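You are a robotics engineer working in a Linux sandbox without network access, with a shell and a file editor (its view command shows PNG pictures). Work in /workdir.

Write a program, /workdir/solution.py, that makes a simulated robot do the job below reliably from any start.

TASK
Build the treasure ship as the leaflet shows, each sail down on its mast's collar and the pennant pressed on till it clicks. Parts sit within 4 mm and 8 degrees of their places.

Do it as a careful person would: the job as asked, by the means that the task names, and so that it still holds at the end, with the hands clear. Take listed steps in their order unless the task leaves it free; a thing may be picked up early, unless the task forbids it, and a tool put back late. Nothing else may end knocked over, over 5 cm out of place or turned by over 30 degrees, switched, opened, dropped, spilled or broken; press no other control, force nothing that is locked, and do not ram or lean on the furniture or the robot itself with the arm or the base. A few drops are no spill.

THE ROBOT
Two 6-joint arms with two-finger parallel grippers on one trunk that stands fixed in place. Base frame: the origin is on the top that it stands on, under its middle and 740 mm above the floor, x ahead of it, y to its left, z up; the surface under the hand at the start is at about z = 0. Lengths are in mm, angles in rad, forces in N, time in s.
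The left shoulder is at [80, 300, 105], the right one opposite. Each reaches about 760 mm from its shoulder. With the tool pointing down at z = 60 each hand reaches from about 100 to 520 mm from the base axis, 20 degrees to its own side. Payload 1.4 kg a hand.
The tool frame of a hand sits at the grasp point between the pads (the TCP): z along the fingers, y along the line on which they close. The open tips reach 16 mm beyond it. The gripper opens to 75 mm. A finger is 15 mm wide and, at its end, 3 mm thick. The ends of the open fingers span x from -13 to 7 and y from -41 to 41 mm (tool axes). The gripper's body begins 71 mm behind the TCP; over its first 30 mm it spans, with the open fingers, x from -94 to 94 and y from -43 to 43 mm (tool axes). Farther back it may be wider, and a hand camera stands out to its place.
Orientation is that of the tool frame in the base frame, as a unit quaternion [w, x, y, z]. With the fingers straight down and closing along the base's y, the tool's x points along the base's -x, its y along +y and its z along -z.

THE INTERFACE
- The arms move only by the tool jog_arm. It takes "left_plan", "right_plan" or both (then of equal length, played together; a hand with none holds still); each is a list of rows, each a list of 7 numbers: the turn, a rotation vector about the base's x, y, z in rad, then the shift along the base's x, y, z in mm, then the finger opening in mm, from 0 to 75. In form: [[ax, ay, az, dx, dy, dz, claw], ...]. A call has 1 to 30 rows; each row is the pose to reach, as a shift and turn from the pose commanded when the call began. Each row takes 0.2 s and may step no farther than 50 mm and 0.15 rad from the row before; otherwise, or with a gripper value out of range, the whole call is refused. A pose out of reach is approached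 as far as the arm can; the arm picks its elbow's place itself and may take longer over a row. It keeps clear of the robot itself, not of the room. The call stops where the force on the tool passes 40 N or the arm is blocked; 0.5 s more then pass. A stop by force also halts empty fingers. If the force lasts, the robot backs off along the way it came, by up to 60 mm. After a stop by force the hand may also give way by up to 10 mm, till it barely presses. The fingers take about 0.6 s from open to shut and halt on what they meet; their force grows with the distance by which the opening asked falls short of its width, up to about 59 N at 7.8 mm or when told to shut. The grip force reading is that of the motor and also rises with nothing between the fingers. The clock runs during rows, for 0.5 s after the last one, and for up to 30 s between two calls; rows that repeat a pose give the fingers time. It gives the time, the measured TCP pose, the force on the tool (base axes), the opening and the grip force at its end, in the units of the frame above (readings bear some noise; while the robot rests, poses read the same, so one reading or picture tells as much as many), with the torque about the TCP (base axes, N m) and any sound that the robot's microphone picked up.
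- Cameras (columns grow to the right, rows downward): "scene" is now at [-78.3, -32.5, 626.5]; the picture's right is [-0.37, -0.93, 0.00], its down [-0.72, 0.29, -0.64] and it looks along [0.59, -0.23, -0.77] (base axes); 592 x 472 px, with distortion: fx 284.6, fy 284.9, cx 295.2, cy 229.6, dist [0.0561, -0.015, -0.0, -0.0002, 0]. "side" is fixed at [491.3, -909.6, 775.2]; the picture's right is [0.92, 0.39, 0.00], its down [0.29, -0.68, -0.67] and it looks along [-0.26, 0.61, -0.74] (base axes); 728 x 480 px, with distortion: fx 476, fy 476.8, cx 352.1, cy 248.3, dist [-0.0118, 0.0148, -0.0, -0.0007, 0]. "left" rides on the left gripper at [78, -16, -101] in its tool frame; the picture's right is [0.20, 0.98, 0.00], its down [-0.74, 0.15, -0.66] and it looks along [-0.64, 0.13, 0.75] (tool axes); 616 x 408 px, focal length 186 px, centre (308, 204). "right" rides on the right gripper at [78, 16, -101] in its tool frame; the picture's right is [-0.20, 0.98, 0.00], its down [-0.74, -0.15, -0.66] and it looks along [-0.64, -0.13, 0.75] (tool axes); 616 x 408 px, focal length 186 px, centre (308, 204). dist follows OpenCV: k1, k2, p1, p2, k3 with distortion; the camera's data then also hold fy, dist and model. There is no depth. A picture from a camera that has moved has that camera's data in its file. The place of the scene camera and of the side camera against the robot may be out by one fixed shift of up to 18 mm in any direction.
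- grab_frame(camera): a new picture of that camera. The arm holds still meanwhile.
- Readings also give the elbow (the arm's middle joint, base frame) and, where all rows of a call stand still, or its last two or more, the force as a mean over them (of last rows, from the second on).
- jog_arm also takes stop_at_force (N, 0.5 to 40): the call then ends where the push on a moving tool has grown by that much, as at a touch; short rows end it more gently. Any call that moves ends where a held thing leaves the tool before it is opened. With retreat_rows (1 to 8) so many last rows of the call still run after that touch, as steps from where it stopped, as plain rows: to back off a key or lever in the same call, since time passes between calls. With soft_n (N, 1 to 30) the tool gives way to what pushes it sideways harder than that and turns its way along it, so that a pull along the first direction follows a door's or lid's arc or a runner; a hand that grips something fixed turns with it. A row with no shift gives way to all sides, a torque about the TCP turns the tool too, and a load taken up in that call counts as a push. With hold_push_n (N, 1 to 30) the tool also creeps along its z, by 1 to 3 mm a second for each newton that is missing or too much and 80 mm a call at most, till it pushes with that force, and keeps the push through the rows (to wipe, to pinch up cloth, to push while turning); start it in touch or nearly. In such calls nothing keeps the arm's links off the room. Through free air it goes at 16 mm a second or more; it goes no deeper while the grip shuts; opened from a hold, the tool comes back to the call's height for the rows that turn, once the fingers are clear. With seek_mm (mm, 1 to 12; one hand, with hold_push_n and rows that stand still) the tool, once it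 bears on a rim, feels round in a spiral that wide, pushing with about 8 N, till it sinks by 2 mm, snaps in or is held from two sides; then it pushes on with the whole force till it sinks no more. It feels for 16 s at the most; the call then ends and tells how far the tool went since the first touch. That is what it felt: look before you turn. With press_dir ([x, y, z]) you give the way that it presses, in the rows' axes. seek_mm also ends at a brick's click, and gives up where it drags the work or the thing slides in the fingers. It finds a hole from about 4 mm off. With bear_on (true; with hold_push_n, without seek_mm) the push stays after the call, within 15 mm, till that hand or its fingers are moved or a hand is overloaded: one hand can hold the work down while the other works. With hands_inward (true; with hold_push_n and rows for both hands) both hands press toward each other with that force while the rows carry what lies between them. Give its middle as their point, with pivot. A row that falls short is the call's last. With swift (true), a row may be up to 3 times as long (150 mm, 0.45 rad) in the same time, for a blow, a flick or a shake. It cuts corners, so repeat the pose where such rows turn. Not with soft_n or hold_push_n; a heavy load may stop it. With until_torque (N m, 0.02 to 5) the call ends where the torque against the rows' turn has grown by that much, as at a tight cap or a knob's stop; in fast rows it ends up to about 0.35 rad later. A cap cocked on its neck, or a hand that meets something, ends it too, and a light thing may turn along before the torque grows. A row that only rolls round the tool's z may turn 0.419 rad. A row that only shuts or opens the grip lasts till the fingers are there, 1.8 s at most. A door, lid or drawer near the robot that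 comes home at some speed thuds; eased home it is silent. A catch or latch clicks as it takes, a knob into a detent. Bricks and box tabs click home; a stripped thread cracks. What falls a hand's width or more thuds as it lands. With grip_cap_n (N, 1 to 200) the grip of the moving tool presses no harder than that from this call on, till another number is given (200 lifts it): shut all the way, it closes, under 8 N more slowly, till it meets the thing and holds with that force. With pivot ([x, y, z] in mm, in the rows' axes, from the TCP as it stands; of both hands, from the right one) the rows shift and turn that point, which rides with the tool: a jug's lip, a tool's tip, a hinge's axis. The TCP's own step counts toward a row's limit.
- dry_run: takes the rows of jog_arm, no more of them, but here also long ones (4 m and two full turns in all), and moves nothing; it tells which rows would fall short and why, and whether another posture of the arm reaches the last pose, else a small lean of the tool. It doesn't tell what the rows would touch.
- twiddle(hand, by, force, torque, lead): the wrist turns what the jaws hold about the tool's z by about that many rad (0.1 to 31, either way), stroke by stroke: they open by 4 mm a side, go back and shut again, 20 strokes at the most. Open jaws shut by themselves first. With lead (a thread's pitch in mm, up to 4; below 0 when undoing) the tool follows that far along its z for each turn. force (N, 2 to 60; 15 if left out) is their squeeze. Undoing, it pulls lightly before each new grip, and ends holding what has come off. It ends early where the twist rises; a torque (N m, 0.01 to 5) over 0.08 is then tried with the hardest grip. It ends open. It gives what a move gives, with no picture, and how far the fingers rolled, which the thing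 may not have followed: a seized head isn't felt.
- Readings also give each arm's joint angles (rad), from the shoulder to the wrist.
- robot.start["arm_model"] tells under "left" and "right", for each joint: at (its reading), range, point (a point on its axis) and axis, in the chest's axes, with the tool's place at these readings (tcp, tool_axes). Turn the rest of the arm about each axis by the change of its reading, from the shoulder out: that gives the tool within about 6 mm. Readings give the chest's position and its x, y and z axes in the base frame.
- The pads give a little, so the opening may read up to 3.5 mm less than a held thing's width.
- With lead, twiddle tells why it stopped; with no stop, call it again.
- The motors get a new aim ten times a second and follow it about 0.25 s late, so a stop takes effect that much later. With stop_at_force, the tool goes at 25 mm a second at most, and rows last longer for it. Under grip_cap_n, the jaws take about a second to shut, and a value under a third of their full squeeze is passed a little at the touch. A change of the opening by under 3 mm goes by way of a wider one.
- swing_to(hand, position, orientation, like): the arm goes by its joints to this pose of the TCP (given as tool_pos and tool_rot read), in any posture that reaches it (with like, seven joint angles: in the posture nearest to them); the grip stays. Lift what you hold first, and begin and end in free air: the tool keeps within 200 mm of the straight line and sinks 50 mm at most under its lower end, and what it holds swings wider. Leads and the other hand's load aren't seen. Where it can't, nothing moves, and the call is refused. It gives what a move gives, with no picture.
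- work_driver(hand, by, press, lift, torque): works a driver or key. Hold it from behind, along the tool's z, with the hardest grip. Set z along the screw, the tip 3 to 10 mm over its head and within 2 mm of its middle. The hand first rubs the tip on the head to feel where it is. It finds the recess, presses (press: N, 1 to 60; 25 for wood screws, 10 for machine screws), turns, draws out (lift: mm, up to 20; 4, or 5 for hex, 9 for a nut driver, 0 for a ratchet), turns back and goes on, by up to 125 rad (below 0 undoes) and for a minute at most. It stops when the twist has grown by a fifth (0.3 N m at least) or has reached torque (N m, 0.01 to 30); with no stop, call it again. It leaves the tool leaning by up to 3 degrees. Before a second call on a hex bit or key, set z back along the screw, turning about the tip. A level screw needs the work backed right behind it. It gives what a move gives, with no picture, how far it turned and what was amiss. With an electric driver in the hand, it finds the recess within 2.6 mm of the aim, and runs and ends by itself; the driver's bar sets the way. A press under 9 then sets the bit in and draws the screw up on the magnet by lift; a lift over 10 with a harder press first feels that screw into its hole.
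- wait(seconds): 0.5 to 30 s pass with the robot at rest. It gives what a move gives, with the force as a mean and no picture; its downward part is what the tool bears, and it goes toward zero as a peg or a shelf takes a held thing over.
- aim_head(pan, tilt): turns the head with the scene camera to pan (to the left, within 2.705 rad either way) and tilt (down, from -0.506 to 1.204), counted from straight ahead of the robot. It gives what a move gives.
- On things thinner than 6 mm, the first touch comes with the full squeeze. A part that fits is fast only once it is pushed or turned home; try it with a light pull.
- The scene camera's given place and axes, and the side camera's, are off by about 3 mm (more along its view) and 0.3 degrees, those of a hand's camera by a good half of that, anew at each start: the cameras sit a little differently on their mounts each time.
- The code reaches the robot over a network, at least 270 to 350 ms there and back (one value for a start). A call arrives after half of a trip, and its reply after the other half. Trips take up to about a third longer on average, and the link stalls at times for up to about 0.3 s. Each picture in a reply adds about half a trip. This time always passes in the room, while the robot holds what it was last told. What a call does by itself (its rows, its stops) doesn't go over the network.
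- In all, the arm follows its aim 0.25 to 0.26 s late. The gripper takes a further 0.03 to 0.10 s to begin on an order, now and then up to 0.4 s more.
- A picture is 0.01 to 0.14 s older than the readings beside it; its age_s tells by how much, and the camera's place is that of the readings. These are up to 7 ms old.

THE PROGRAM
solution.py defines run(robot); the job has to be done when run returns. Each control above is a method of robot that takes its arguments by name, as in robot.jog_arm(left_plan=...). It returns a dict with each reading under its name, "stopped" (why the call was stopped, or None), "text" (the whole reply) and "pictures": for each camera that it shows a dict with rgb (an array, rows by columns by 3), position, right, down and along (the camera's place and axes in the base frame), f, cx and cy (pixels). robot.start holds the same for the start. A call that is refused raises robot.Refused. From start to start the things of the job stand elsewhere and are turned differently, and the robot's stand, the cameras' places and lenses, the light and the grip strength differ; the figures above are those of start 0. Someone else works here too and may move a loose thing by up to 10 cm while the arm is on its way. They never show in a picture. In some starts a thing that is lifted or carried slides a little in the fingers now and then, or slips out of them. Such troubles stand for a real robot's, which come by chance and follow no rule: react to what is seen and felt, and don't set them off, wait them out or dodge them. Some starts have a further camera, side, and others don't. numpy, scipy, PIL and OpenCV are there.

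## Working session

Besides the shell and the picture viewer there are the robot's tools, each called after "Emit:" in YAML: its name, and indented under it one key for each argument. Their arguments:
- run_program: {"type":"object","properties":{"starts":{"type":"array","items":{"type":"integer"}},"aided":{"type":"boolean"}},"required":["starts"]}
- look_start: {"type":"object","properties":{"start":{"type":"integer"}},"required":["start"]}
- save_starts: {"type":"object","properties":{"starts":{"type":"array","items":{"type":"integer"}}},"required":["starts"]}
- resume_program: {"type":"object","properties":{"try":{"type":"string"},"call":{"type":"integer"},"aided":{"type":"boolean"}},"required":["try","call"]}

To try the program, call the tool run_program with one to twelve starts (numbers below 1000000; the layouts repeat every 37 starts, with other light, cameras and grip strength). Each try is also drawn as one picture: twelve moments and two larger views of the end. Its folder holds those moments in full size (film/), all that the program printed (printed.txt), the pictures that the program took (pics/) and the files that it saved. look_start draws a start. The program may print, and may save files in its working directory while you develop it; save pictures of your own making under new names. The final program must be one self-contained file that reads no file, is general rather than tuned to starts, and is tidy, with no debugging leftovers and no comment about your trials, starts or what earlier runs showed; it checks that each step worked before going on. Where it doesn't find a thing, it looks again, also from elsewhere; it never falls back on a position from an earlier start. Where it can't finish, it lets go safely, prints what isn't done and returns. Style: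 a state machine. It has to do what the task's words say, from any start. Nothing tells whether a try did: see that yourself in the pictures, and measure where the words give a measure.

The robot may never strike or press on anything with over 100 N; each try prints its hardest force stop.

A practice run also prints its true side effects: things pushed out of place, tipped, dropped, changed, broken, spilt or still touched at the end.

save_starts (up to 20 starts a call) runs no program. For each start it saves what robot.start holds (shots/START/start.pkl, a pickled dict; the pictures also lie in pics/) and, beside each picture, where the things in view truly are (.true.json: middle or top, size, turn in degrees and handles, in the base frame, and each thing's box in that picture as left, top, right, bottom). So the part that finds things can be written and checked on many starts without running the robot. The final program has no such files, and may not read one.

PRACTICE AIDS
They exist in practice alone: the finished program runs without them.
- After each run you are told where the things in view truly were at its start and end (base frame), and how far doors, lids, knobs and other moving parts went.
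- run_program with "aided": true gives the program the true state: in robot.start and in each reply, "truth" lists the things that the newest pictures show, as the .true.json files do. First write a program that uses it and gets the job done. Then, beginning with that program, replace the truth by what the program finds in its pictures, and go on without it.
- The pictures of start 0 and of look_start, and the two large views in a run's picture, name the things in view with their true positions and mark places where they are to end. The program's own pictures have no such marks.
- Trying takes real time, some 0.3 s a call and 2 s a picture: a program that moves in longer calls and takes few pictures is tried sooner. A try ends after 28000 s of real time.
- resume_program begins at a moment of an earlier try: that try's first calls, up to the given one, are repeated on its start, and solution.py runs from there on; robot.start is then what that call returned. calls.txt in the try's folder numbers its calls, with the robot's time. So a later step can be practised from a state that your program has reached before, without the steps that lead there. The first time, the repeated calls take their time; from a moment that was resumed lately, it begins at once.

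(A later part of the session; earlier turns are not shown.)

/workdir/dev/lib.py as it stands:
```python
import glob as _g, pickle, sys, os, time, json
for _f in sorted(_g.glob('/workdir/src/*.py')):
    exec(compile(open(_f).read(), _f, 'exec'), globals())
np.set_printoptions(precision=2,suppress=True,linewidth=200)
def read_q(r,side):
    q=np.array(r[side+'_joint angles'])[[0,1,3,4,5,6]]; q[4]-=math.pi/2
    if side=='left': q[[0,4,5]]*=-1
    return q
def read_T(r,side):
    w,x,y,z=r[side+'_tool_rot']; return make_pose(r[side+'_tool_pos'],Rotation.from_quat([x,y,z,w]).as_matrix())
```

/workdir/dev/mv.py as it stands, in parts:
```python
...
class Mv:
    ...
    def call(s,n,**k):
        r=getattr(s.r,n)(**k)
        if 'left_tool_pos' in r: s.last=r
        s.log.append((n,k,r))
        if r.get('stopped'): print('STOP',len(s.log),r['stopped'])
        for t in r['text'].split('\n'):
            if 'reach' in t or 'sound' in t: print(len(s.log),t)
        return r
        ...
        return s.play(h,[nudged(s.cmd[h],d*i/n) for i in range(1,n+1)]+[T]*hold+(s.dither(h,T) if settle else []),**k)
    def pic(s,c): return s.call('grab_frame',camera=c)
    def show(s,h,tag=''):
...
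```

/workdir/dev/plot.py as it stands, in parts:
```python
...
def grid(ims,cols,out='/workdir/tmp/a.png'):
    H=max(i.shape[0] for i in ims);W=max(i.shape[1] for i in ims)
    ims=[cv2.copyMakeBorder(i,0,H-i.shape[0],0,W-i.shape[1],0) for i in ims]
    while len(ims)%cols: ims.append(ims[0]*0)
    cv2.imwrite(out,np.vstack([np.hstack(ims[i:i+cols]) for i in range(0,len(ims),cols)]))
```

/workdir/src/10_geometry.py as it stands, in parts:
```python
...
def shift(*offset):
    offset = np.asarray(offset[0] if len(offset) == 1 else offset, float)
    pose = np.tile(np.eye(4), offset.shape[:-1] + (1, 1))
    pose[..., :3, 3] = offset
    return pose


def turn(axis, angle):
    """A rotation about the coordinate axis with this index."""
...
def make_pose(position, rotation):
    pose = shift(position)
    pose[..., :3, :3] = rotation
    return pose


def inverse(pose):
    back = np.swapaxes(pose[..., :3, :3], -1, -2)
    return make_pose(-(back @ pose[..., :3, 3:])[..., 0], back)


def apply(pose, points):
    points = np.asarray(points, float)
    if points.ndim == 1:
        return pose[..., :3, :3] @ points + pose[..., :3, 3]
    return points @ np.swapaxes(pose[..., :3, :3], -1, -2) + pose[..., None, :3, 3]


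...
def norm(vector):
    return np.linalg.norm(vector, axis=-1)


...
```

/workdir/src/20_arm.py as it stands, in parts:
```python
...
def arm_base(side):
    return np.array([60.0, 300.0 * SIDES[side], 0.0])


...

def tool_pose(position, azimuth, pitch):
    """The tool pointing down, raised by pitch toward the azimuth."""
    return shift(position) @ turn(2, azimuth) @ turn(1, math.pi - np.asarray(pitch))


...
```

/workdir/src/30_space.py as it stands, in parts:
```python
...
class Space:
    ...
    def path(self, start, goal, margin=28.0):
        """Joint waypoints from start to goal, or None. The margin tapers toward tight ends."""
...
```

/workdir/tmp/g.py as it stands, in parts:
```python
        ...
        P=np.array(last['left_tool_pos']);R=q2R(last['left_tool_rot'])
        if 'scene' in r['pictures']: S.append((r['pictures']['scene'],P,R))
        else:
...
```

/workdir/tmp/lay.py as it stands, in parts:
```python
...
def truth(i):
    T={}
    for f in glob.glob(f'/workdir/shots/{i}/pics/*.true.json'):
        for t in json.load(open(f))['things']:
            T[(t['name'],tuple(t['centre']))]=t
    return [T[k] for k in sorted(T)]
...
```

Emit:
run_program:
  starts: [4,14,20]
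  aided: true

```text
start 4: the program ran to its end; ended at 265 s after 121 calls; force stops 0; side effects: none; picture: runs/010_start4/film.png
truly, at the start (base frame, mm): ship hull middle [342.0, 8.0, 29.0], turned -102.0 degrees; short mast middle [410.0, -215.0, 81.0], turned -90.0 degrees; small sail middle [211.0, -118.0, 37.0], turned -9.0 degrees; tall mast middle [410.0, -285.0, 108.0], turned -90.0 degrees; large sail middle [331.0, -248.0, 58.0], turned -90.0 degrees; short mast middle [410.0, -355.0, 81.0], turned -90.0 degrees; small sail middle [533.0, -437.0, 37.0], turned -174.0 degrees; ship cabin middle [219.0, 86.0, 14.0], turned -174.0 degrees; cabin roof middle [546.0, 319.0, 13.0], turned -79.0 degrees; treasure chest middle [235.0, 7.0, 15.0], turned 172.0 degrees; barrel middle [139.0, 204.0, 15.0], turned -55.0 degrees; barrel middle [234.0, 333.0, 23.0], turned -134.0 degrees; rudder middle [395.0, 383.0, 36.0], turned -90.0 degrees; masthead pennant middle [133.0, -262.0, 13.0], turned 111.0 degrees; ship rigging tray middle [325.0, -285.0, 13.0], turned -90.0 degrees; ship cargo tray middle [325.0, 325.0, 12.0], turned -90.0 degrees
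truly, at the end (base frame, mm): ship hull middle [342.0, 8.0, 29.0], turned -102.0 degrees; short mast middle [410.0, -215.0, 81.0], turned -90.0 degrees; small sail middle [211.0, -118.0, 37.0], turned -9.0 degrees; tall mast middle [410.0, -285.0, 108.0], turned -90.0 degrees; large sail middle [331.0, -248.0, 58.0], turned -90.0 degrees; short mast middle [410.0, -355.0, 81.0], turned -90.0 degrees; small sail middle [533.0, -437.0, 37.0], turned -174.0 degrees; ship cabin middle [219.0, 86.0, 14.0], turned -174.0 degrees; cabin roof middle [546.0, 319.0, 13.0], turned -79.0 degrees; treasure chest middle [235.0, 7.0, 15.0], turned 172.0 degrees; barrel middle [139.0, 204.0, 15.0], turned -55.0 degrees; barrel middle [234.0, 333.0, 23.0], turned -134.0 degrees; rudder middle [395.0, 383.0, 36.0], turned -90.0 degrees; masthead pennant middle [133.0, -262.0, 13.0], turned 111.0 degrees; ship cargo tray middle [325.0, 325.0, 12.0], turned -90.0 degrees; ship rigging tray middle [325.0, -285.0, 13.0], turned -90.0 degrees
103 right hand out of reach, approached as far as the arm can: row 25 (row 25: the arm would meet the robot's body; short by 24.0 mm and 0.122 rad)
nopath
111 right hand out of reach, approached as far as the arm can: row 10 (row 10: the arm can't take that pose from this posture; short by 4.0 mm and 0.017 rad)
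wall 342.0336637496948 Tue Dec 22 13:52:01 2026

start 14: the program ran to its end; ended at 302 s after 135 calls; force stops 0; side effects: none; picture: runs/010_start14/film.png
truly, at the start (base frame, mm): ship hull middle [323.0, 6.0, 29.0], turned -84.0 degrees; short mast middle [410.0, -215.0, 81.0], turned -90.0 degrees; small sail middle [214.0, 45.0, 37.0], turned 0.0 degrees; tall mast middle [410.0, -285.0, 108.0], turned -90.0 degrees; large sail middle [331.0, -248.0, 58.0], turned -90.0 degrees; short mast middle [410.0, -355.0, 81.0], turned -90.0 degrees; small sail middle [200.0, -74.0, 37.0], turned 114.0 degrees; ship cabin middle [450.0, 8.0, 14.0], turned 36.0 degrees; cabin roof middle [127.0, 124.0, 13.0], turned 151.0 degrees; treasure chest middle [245.0, 362.0, 23.0], turned -43.0 degrees; barrel middle [536.0, 500.0, 15.0], turned 175.0 degrees; barrel middle [438.0, 344.0, 23.0], turned 43.0 degrees; rudder middle [404.0, 368.0, 36.0], turned -89.0 degrees; masthead pennant middle [403.0, -493.0, 13.0], turned -169.0 degrees; ship rigging tray middle [325.0, -285.0, 13.0], turned -90.0 degrees; ship cargo tray middle [335.0, 308.0, 12.0], turned -89.0 degrees
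truly, at the end (base frame, mm): ship hull middle [323.0, 6.0, 29.0], turned -84.0 degrees; short mast middle [410.0, -215.0, 81.0], turned -90.0 degrees; small sail middle [214.0, 45.0, 37.0], turned 0.0 degrees; tall mast middle [410.0, -285.0, 108.0], turned -90.0 degrees; large sail middle [331.0, -248.0, 58.0], turned -90.0 degrees; short mast middle [410.0, -355.0, 81.0], turned -90.0 degrees; small sail middle [200.0, -74.0, 37.0], turned 114.0 degrees; ship cabin middle [450.0, 8.0, 14.0], turned 36.0 degrees; cabin roof middle [127.0, 124.0, 13.0], turned 151.0 degrees; treasure chest middle [245.0, 362.0, 23.0], turned -43.0 degrees; barrel middle [536.0, 500.0, 15.0], turned 175.0 degrees; barrel middle [438.0, 344.0, 23.0], turned 43.0 degrees; rudder middle [404.0, 368.0, 36.0], turned -89.0 degrees; ship rigging tray middle [325.0, -285.0, 13.0], turned -90.0 degrees; ship cargo tray middle [335.0, 308.0, 12.0], turned -89.0 degrees
nopath
wall 382.25996494293213 Tue Dec 22 13:52:40 2026

start 20: the program ran to its end; ended at 290 s after 133 calls; force stops 0; side effects: none; picture: runs/010_start20/film.png
truly, at the start (base frame, mm): ship hull middle [285.0, -19.0, 29.0], turned 18.0 degrees; short mast middle [420.0, -209.0, 81.0], turned -94.0 degrees; small sail middle [365.0, -361.0, 45.0], turned -91.0 degrees; tall mast middle [416.0, -279.0, 108.0], turned -94.0 degrees; large sail middle [339.0, -236.0, 58.0], turned -94.0 degrees; short mast middle [411.0, -348.0, 81.0], turned -94.0 degrees; small sail middle [83.0, -115.0, 37.0], turned -143.0 degrees; ship cabin middle [251.0, 291.0, 22.0], turned 45.0 degrees; cabin roof middle [260.0, 142.0, 13.0], turned -78.0 degrees; treasure chest middle [394.0, 122.0, 15.0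], turned 6.0 degrees; barrel middle [230.0, 384.0, 23.0], turned -54.0 degrees; barrel middle [195.0, 121.0, 15.0], turned 129.0 degrees; rudder middle [395.0, 383.0, 36.0], turned -90.0 degrees; masthead pennant middle [279.0, -275.0, 21.0], turned 8.0 degrees; ship rigging tray middle [331.0, -273.0, 13.0], turned -94.0 degrees; ship cargo tray middle [325.0, 325.0, 12.0], turned -90.0 degrees
truly, at the end (base frame, mm): ship hull middle [285.0, -19.0, 29.0], turned 18.0 degrees; short mast middle [420.0, -209.0, 81.0], turned -94.0 degrees; small sail middle [365.0, -361.0, 45.0], turned -91.0 degrees; tall mast middle [416.0, -279.0, 108.0], turned -94.0 degrees; large sail middle [339.0, -236.0, 58.0], turned -94.0 degrees; short mast middle [411.0, -348.0, 81.0], turned -94.0 degrees; small sail middle [83.0, -115.0, 37.0], turned -143.0 degrees; ship cabin middle [251.0, 291.0, 22.0], turned 45.0 degrees; cabin roof middle [260.0, 142.0, 13.0], turned -78.0 degrees; treasure chest middle [394.0, 122.0, 15.0], turned 6.0 degrees; barrel middle [230.0, 384.0, 23.0], turned -54.0 degrees; barrel middle [195.0, 121.0, 15.0], turned 129.0 degrees; rudder middle [395.0, 383.0, 36.0], turned -90.0 degrees; masthead pennant middle [279.0, -275.0, 21.0], turned 8.0 degrees; ship cargo tray middle [325.0, 325.0, 12.0], turned -90.0 degrees; ship rigging tray middle [331.0, -273.0, 13.0], turned -94.0 degrees
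nopath
wall 370.48800897598267 Tue Dec 22 13:52:28 2026
```

```bash
cd /workdir; cat > dev/data.py <<'E'
from lib import *
from plot import *
import glob
def shots(pattern):
    out=[]
    for f in sorted(glob.glob(f'/workdir/runs/{pattern}/log.pkl')):
        l=pickle.load(open(f,'rb'));T={}
        for n,k,r in l:
            for t in r.get('truth',[]): T[t['name'],tuple(t['centre'])]=t
        for i,(n,k,r) in enumerate(l):
            if 'left_tool_pos' in r: last=r
            if n=='grab_frame':
                h=k['camera'];p=r['pictures'][h];nm=r.get('what');t=None
                c=[t for t in T.values() if nm and nm in t['name']]
                if c: t=min(c,key=lambda t:abs(norm(np.array(t['centre'])-arm_base(h))-330))
                out.append(dict(run=f.split('/')[-2],i=i,cam=h,p=p,what=nm,t=t,truth=list(T.values()),last=last,C=make_pose(p['position'],np.array([p['right'],p['down'],p['along']]).T)))
    return out
def crop(s,size,out=300,im=None):
    p=s['p'];c=apply(inverse(s['C']),s['t']['centre']);u=c[:2]/c[2]*p['f']+[p['cx'],p['cy']];r=size/c[2]*p['f']/2
    k=2*r/out
    M=np.array([[-k,0,u[0]+r],[0,-k,u[1]+r]])
    im=cv2.warpAffine(p['rgb'][...,::-1],M,(out,out),flags=cv2.INTER_CUBIC|cv2.WARP_INVERSE_MAP)
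    im=(255*(im/255.)**.7).astype(np.uint8)
    cv2.putText(im,'%s %d %.0f'%(s['run'][9:],s['i'],c[2]),(2,12),0,.4,(0,255,255));return im
E
cat > tmp/t.py <<'E'
import sys; sys.path.insert(0,'/workdir/dev')
from data import *
S=shots('010*')
grid([crop(s,150,320) for s in S if s['what'] in('small sail',)]+[crop(s,190,320) for s in S if s['what'] in('large sail',)],6)
grid([crop(s,75,240) for w in('pennant','rudder','ship cabin','roof') for s in S if s['what']==w],8,'tmp/b.png')
E
python3 tmp/t.py
```

```text
(no output)
```

View /workdir/tmp/a.png

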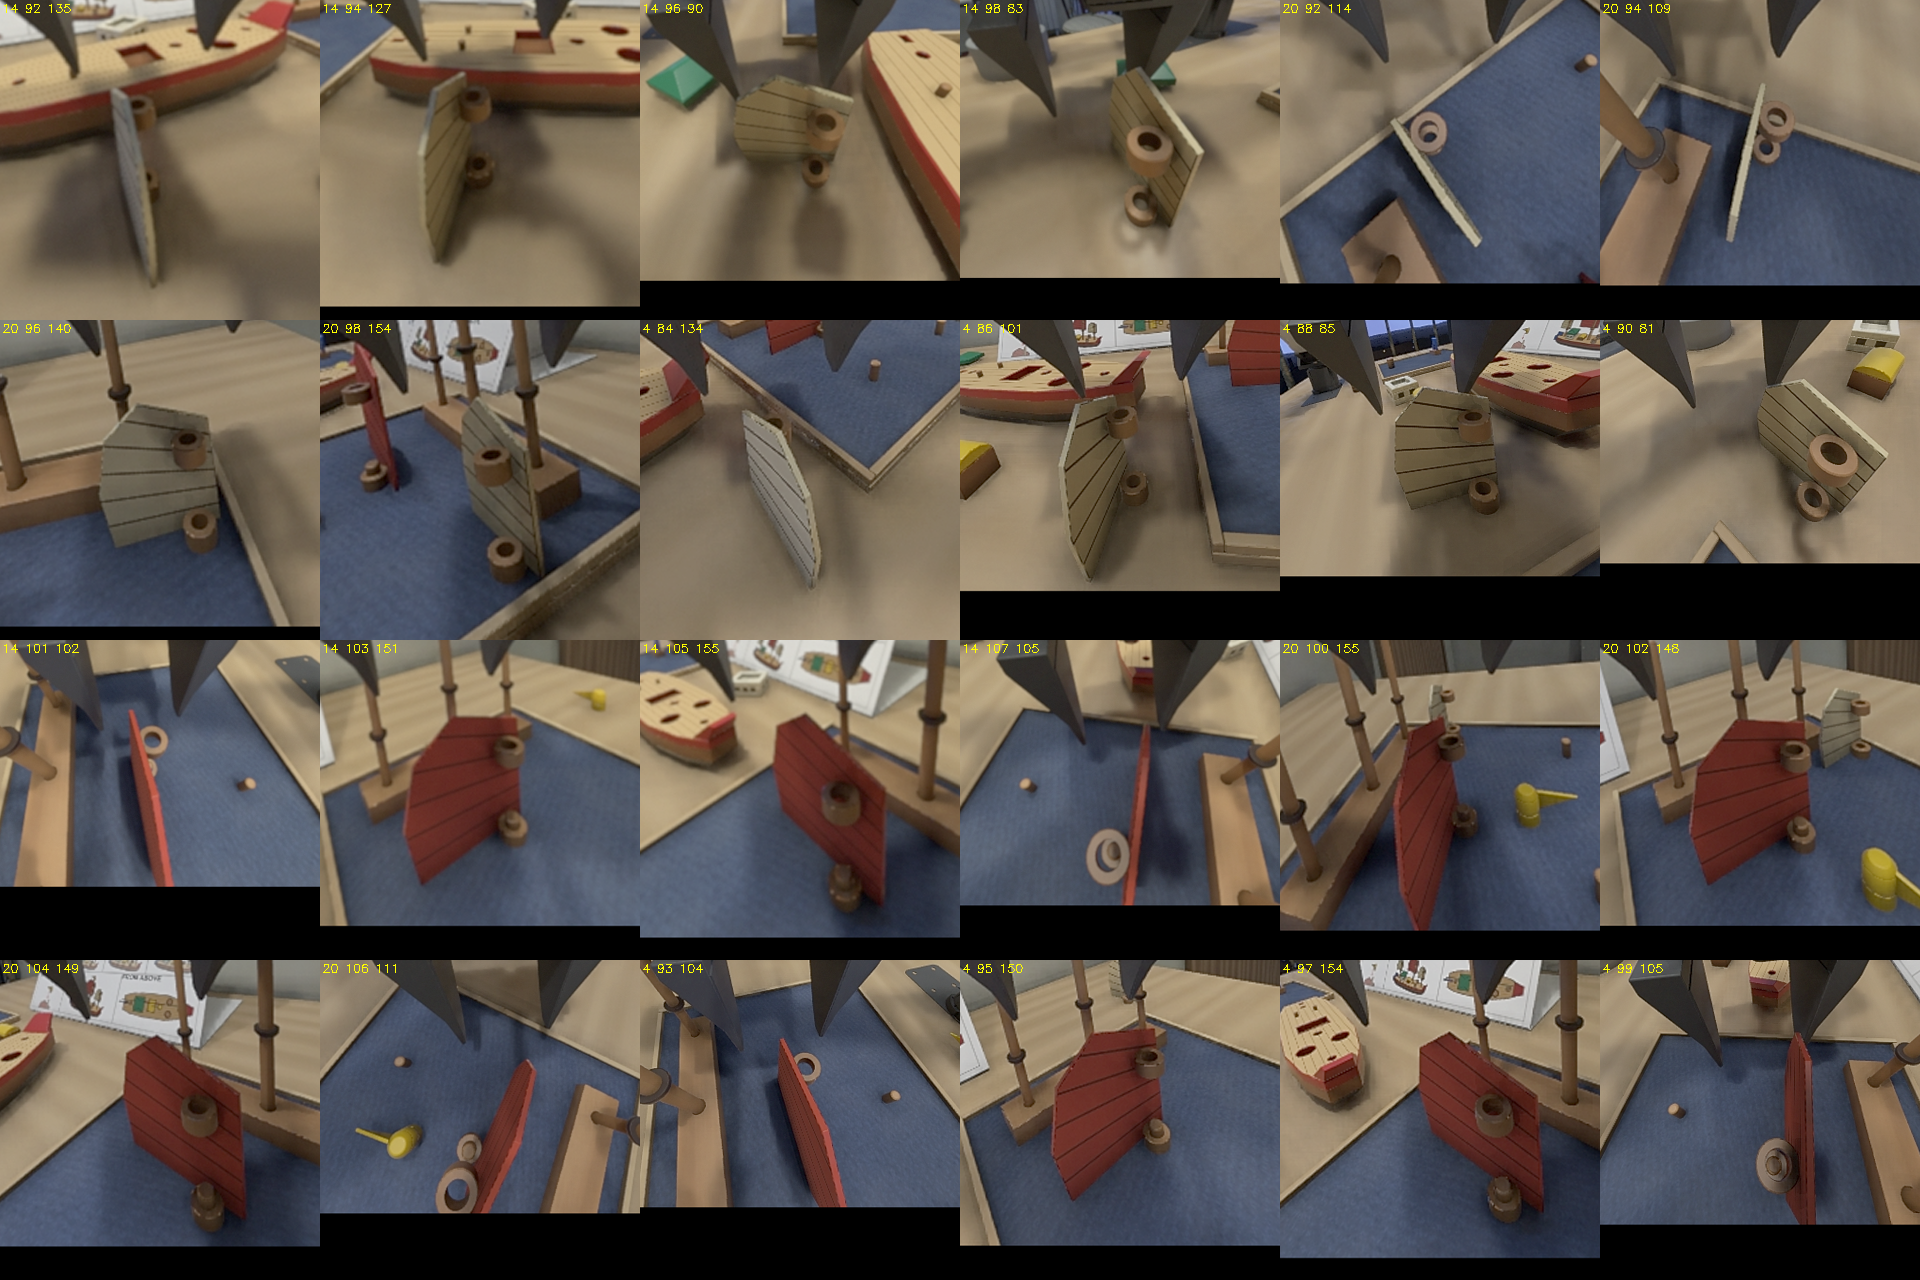

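View /workdir/tmp/b.png

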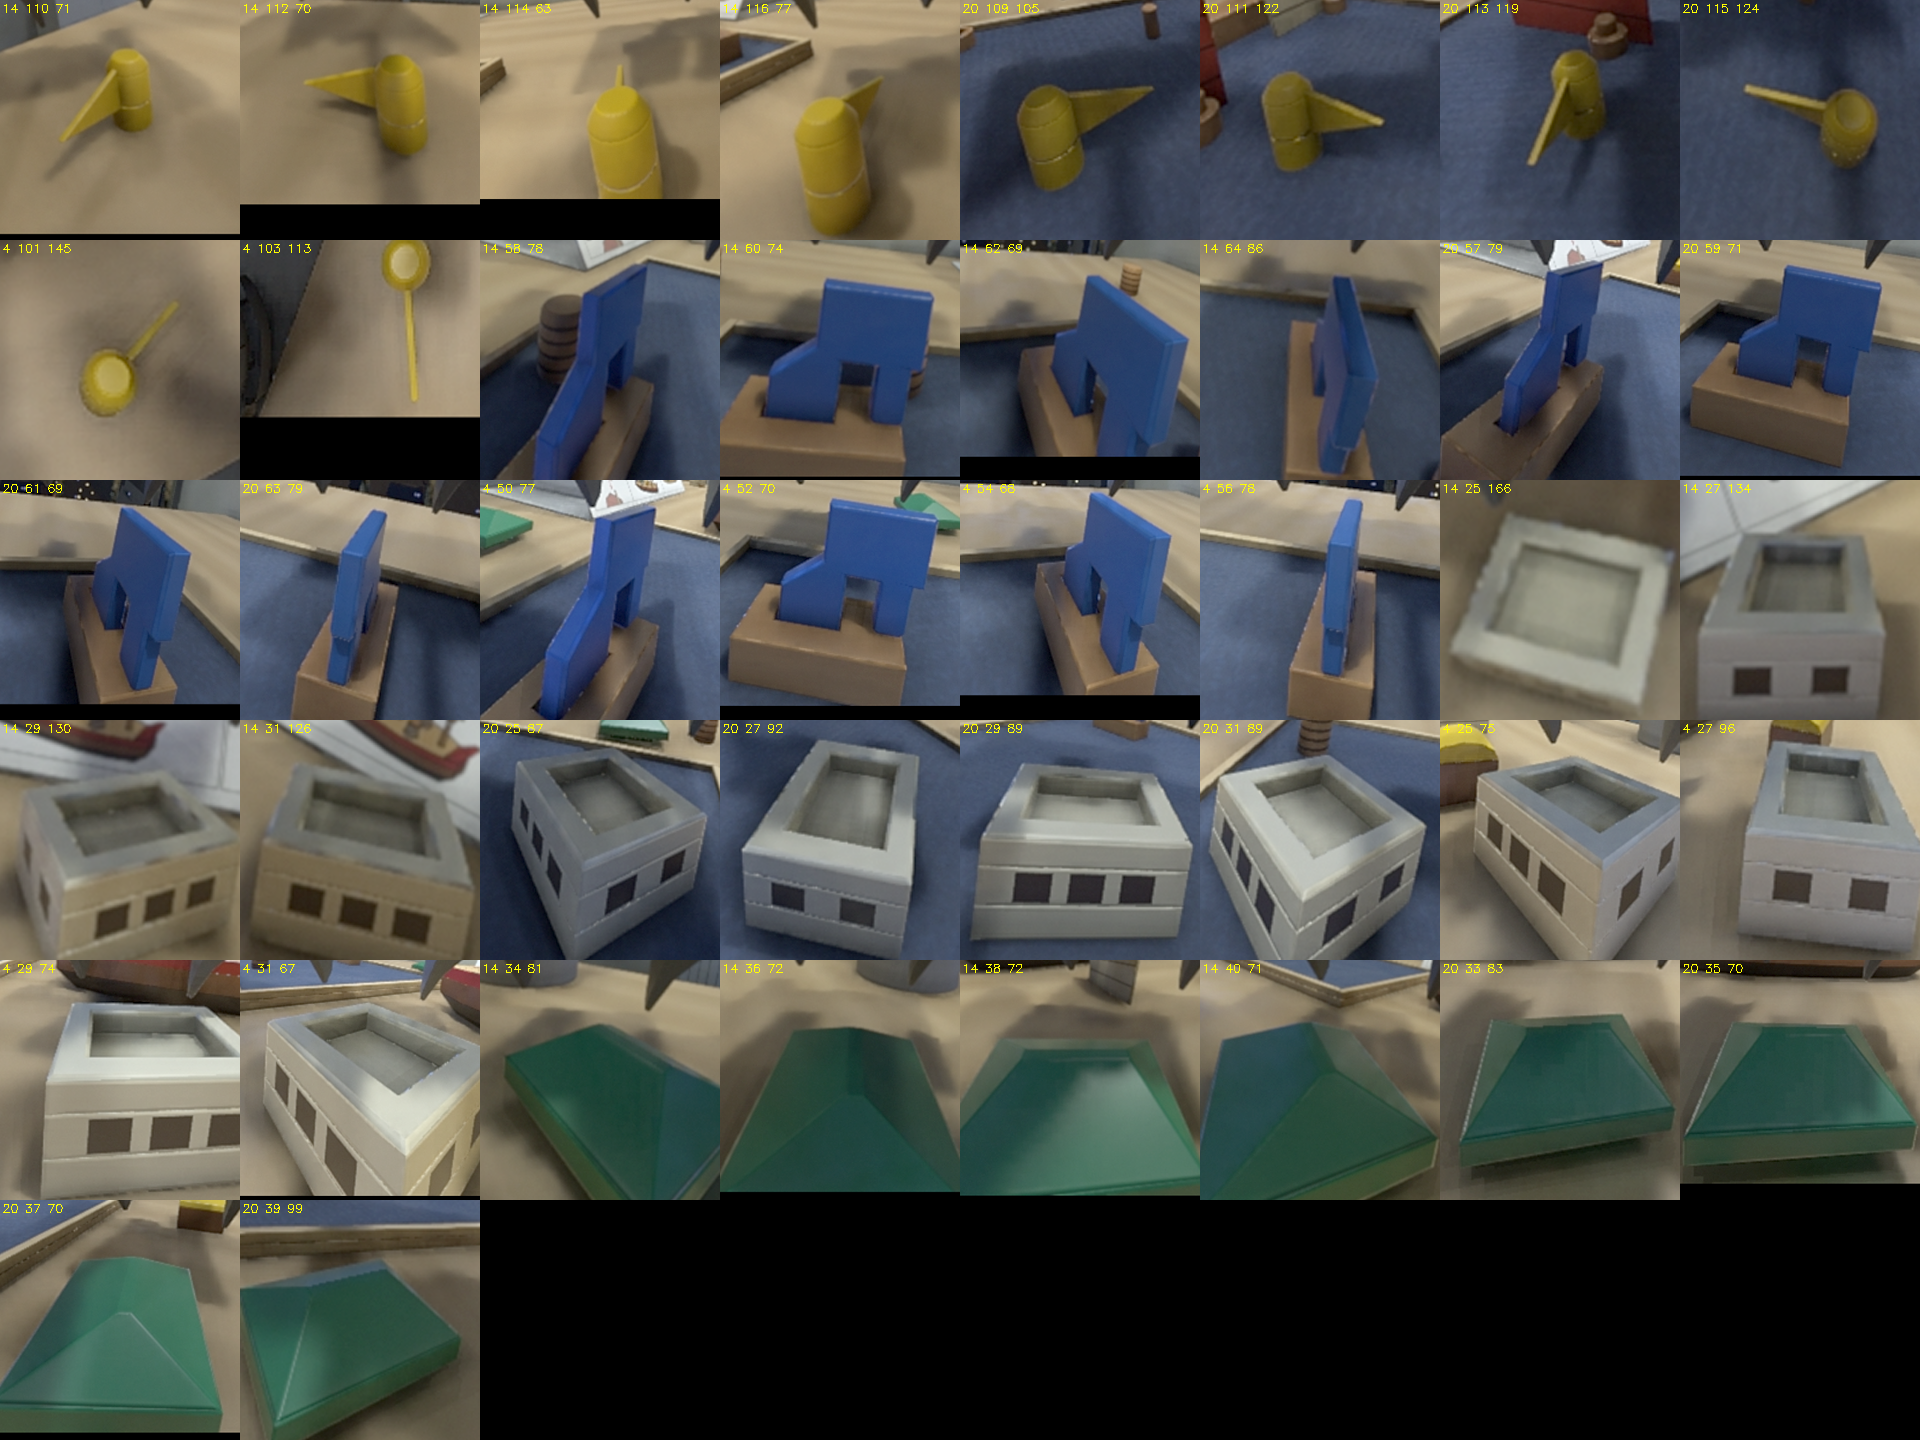

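```bash
cd /workdir; cat > tmp/t.py <<'E'
import sys; sys.path.insert(0,'/workdir/dev')
from data import *
S=shots('010*')
H=[s for s in S if s['what']=='hull'];print(len(H))
grid([crop(s,330,400) for s in H[0:40:5]]+[crop(s,300,400) for s in S if s['what']=='tall mast'][1:9:2],4)
grid([crop(s,70,200) for w in('chest','barrel') for s in S if s['what']==w],8,'tmp/b.png')
E
python3 tmp/t.py
```

```text
42
```

View /workdir/tmp/a.png

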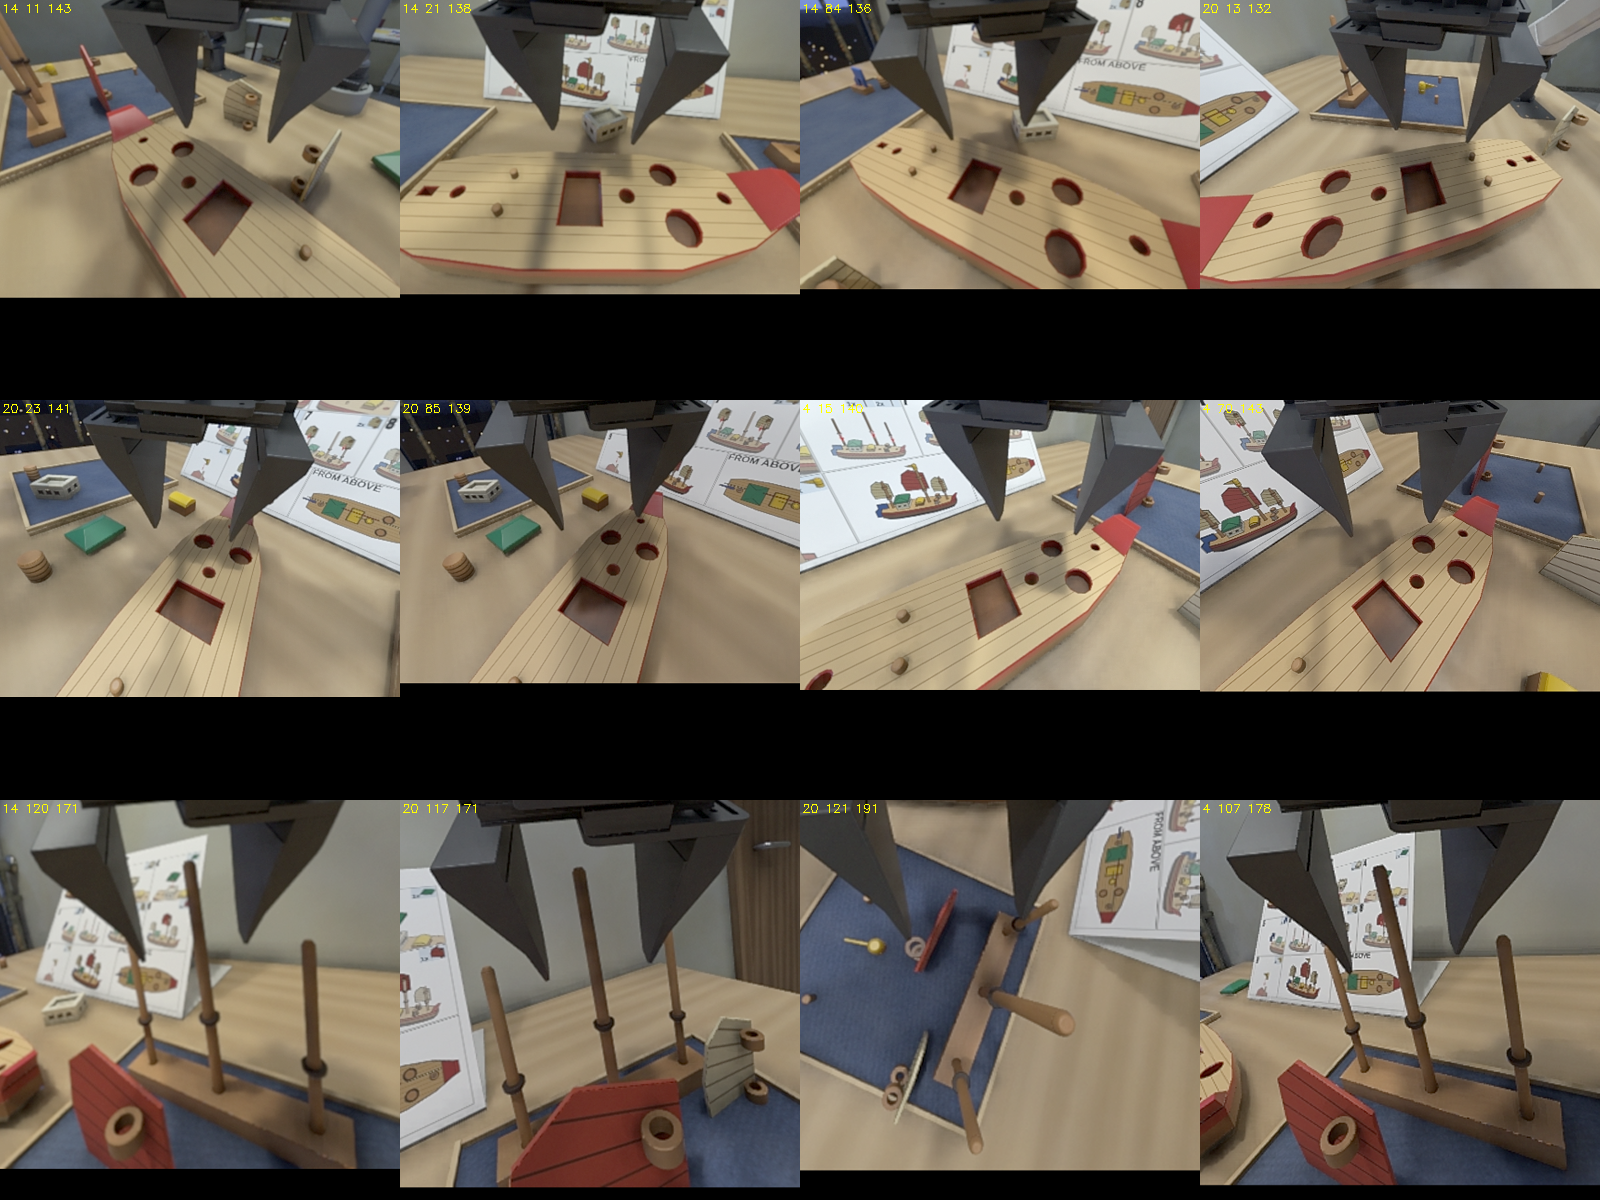

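View /workdir/tmp/b.png

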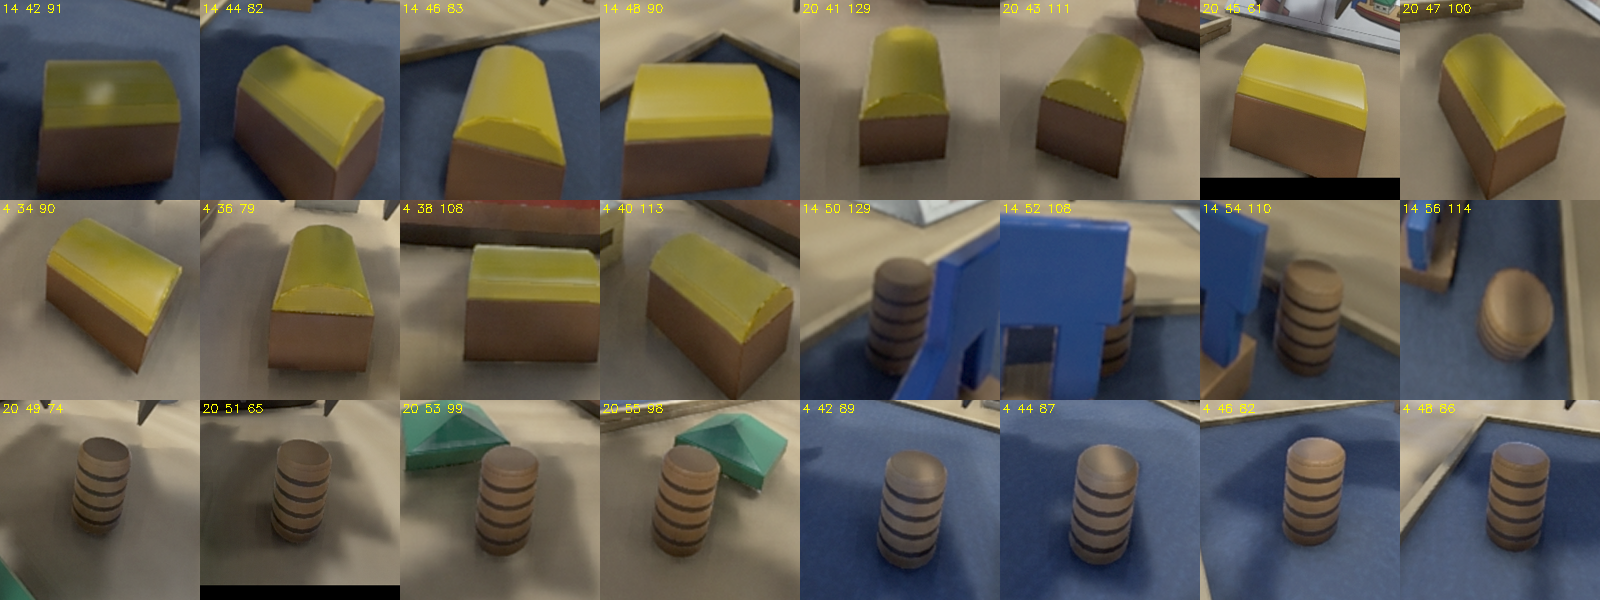

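```bash
cd /workdir; cat >> dev/data.py <<'E'
def projp(p,C,Xw):
    c=(Xw-C[:3,3])@C[:3,:3]
    x=c[...,:2]/np.maximum(c[...,2:],1);r2=(x**2).sum(-1,keepdims=True);d=p.get('dist',[0,0])
    x=x*(1+d[0]*r2+d[1]*r2**2)
    return x*[p['f'],p.get('fy',p['f'])]+[p['cx']-.5,p['cy']-.5]
def rect(items,axes,level,ur,vr,k,step=10,gam=.7,lines=True):
    """items: (picture, camera pose in body frame); median of views on a plane"""
    u,v=np.meshgrid(np.arange(ur[0],ur[1],1/k),np.arange(vr[1],vr[0],-1/k))
    P=np.full(u.shape+(3,),float(level));P[...,axes[0]]=u;P[...,axes[1]]=v
    A=[]
    for p,C in items:
        uv=projp(p,C,P).astype(np.float32)
        im=cv2.remap(p['rgb'][...,::-1].astype(np.float32),uv[...,0],uv[...,1],cv2.INTER_CUBIC,borderValue=(np.nan,)*3)
        A.append(im)
    im=np.nan_to_num(np.nanmedian(A,0) if len(A)>1 else A[0])
    im=(255*(np.clip(im,0,255)/255)**gam).astype(np.uint8)
    for a in range(int(np.ceil(ur[0]/step))*step,int(ur[1]),step):
        x=int(round((a-ur[0])*k))
        for b in range(int(np.ceil(vr[0]/step))*step,int(vr[1]),step):
            y=int(round((vr[1]-b)*k));cv2.drawMarker(im,(x,y),(255,255,0),cv2.MARKER_CROSS,5)
            cv2.putText(im,str(b),(0,y+4),0,.35,(255,255,255))
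        cv2.putText(im,str(a),(x-10,10),0,.35,(255,255,255))
    return im
def tpose(t):
    return shift(t['centre'][0],t['centre'][1],t['foot_top_z'][0])@turn(2,t['yaw']*DEG)
E
cat > tmp/t.py <<'E'
import sys; sys.path.insert(0,'/workdir/dev');sys.path.insert(0,'/workdir/tmp')
from data import *
from lay import truth
it=[];it2=[]
for i in range(37):
    r=pickle.load(open(f'shots/{i}/start.pkl','rb'));t=[t for t in truth(i) if 'hull' in t['name']][0]
    for c in('scene','side'):
        p=r['pictures'][c];it.append((p,inverse(tpose(t))@make_pose(p['position'],np.array([p['right'],p['down'],p['along']]).T)))
S=shots('010*')
H=[s for s in S if s['what']=='hull']
ims=[rect([(s['p'],inverse(tpose(s['t']))@s['C'])],(0,1),36,(-160,160),(-65,65),3,20) for s in (H[5],H[10],H[15],H[3],H[30],H[38])]
sc=[s for s in S if s['cam']=='scene']
for s in sc[1:5:3]:
    t=[t for t in s['truth'] if 'hull' in t['name']][0]
    ims.append(rect([(s['p'],inverse(tpose(t))@s['C'])],(0,1),36,(-160,160),(-65,65),3,20))
grid(ims,2)
E
python3 tmp/t.py
```

```text
(no output)
```

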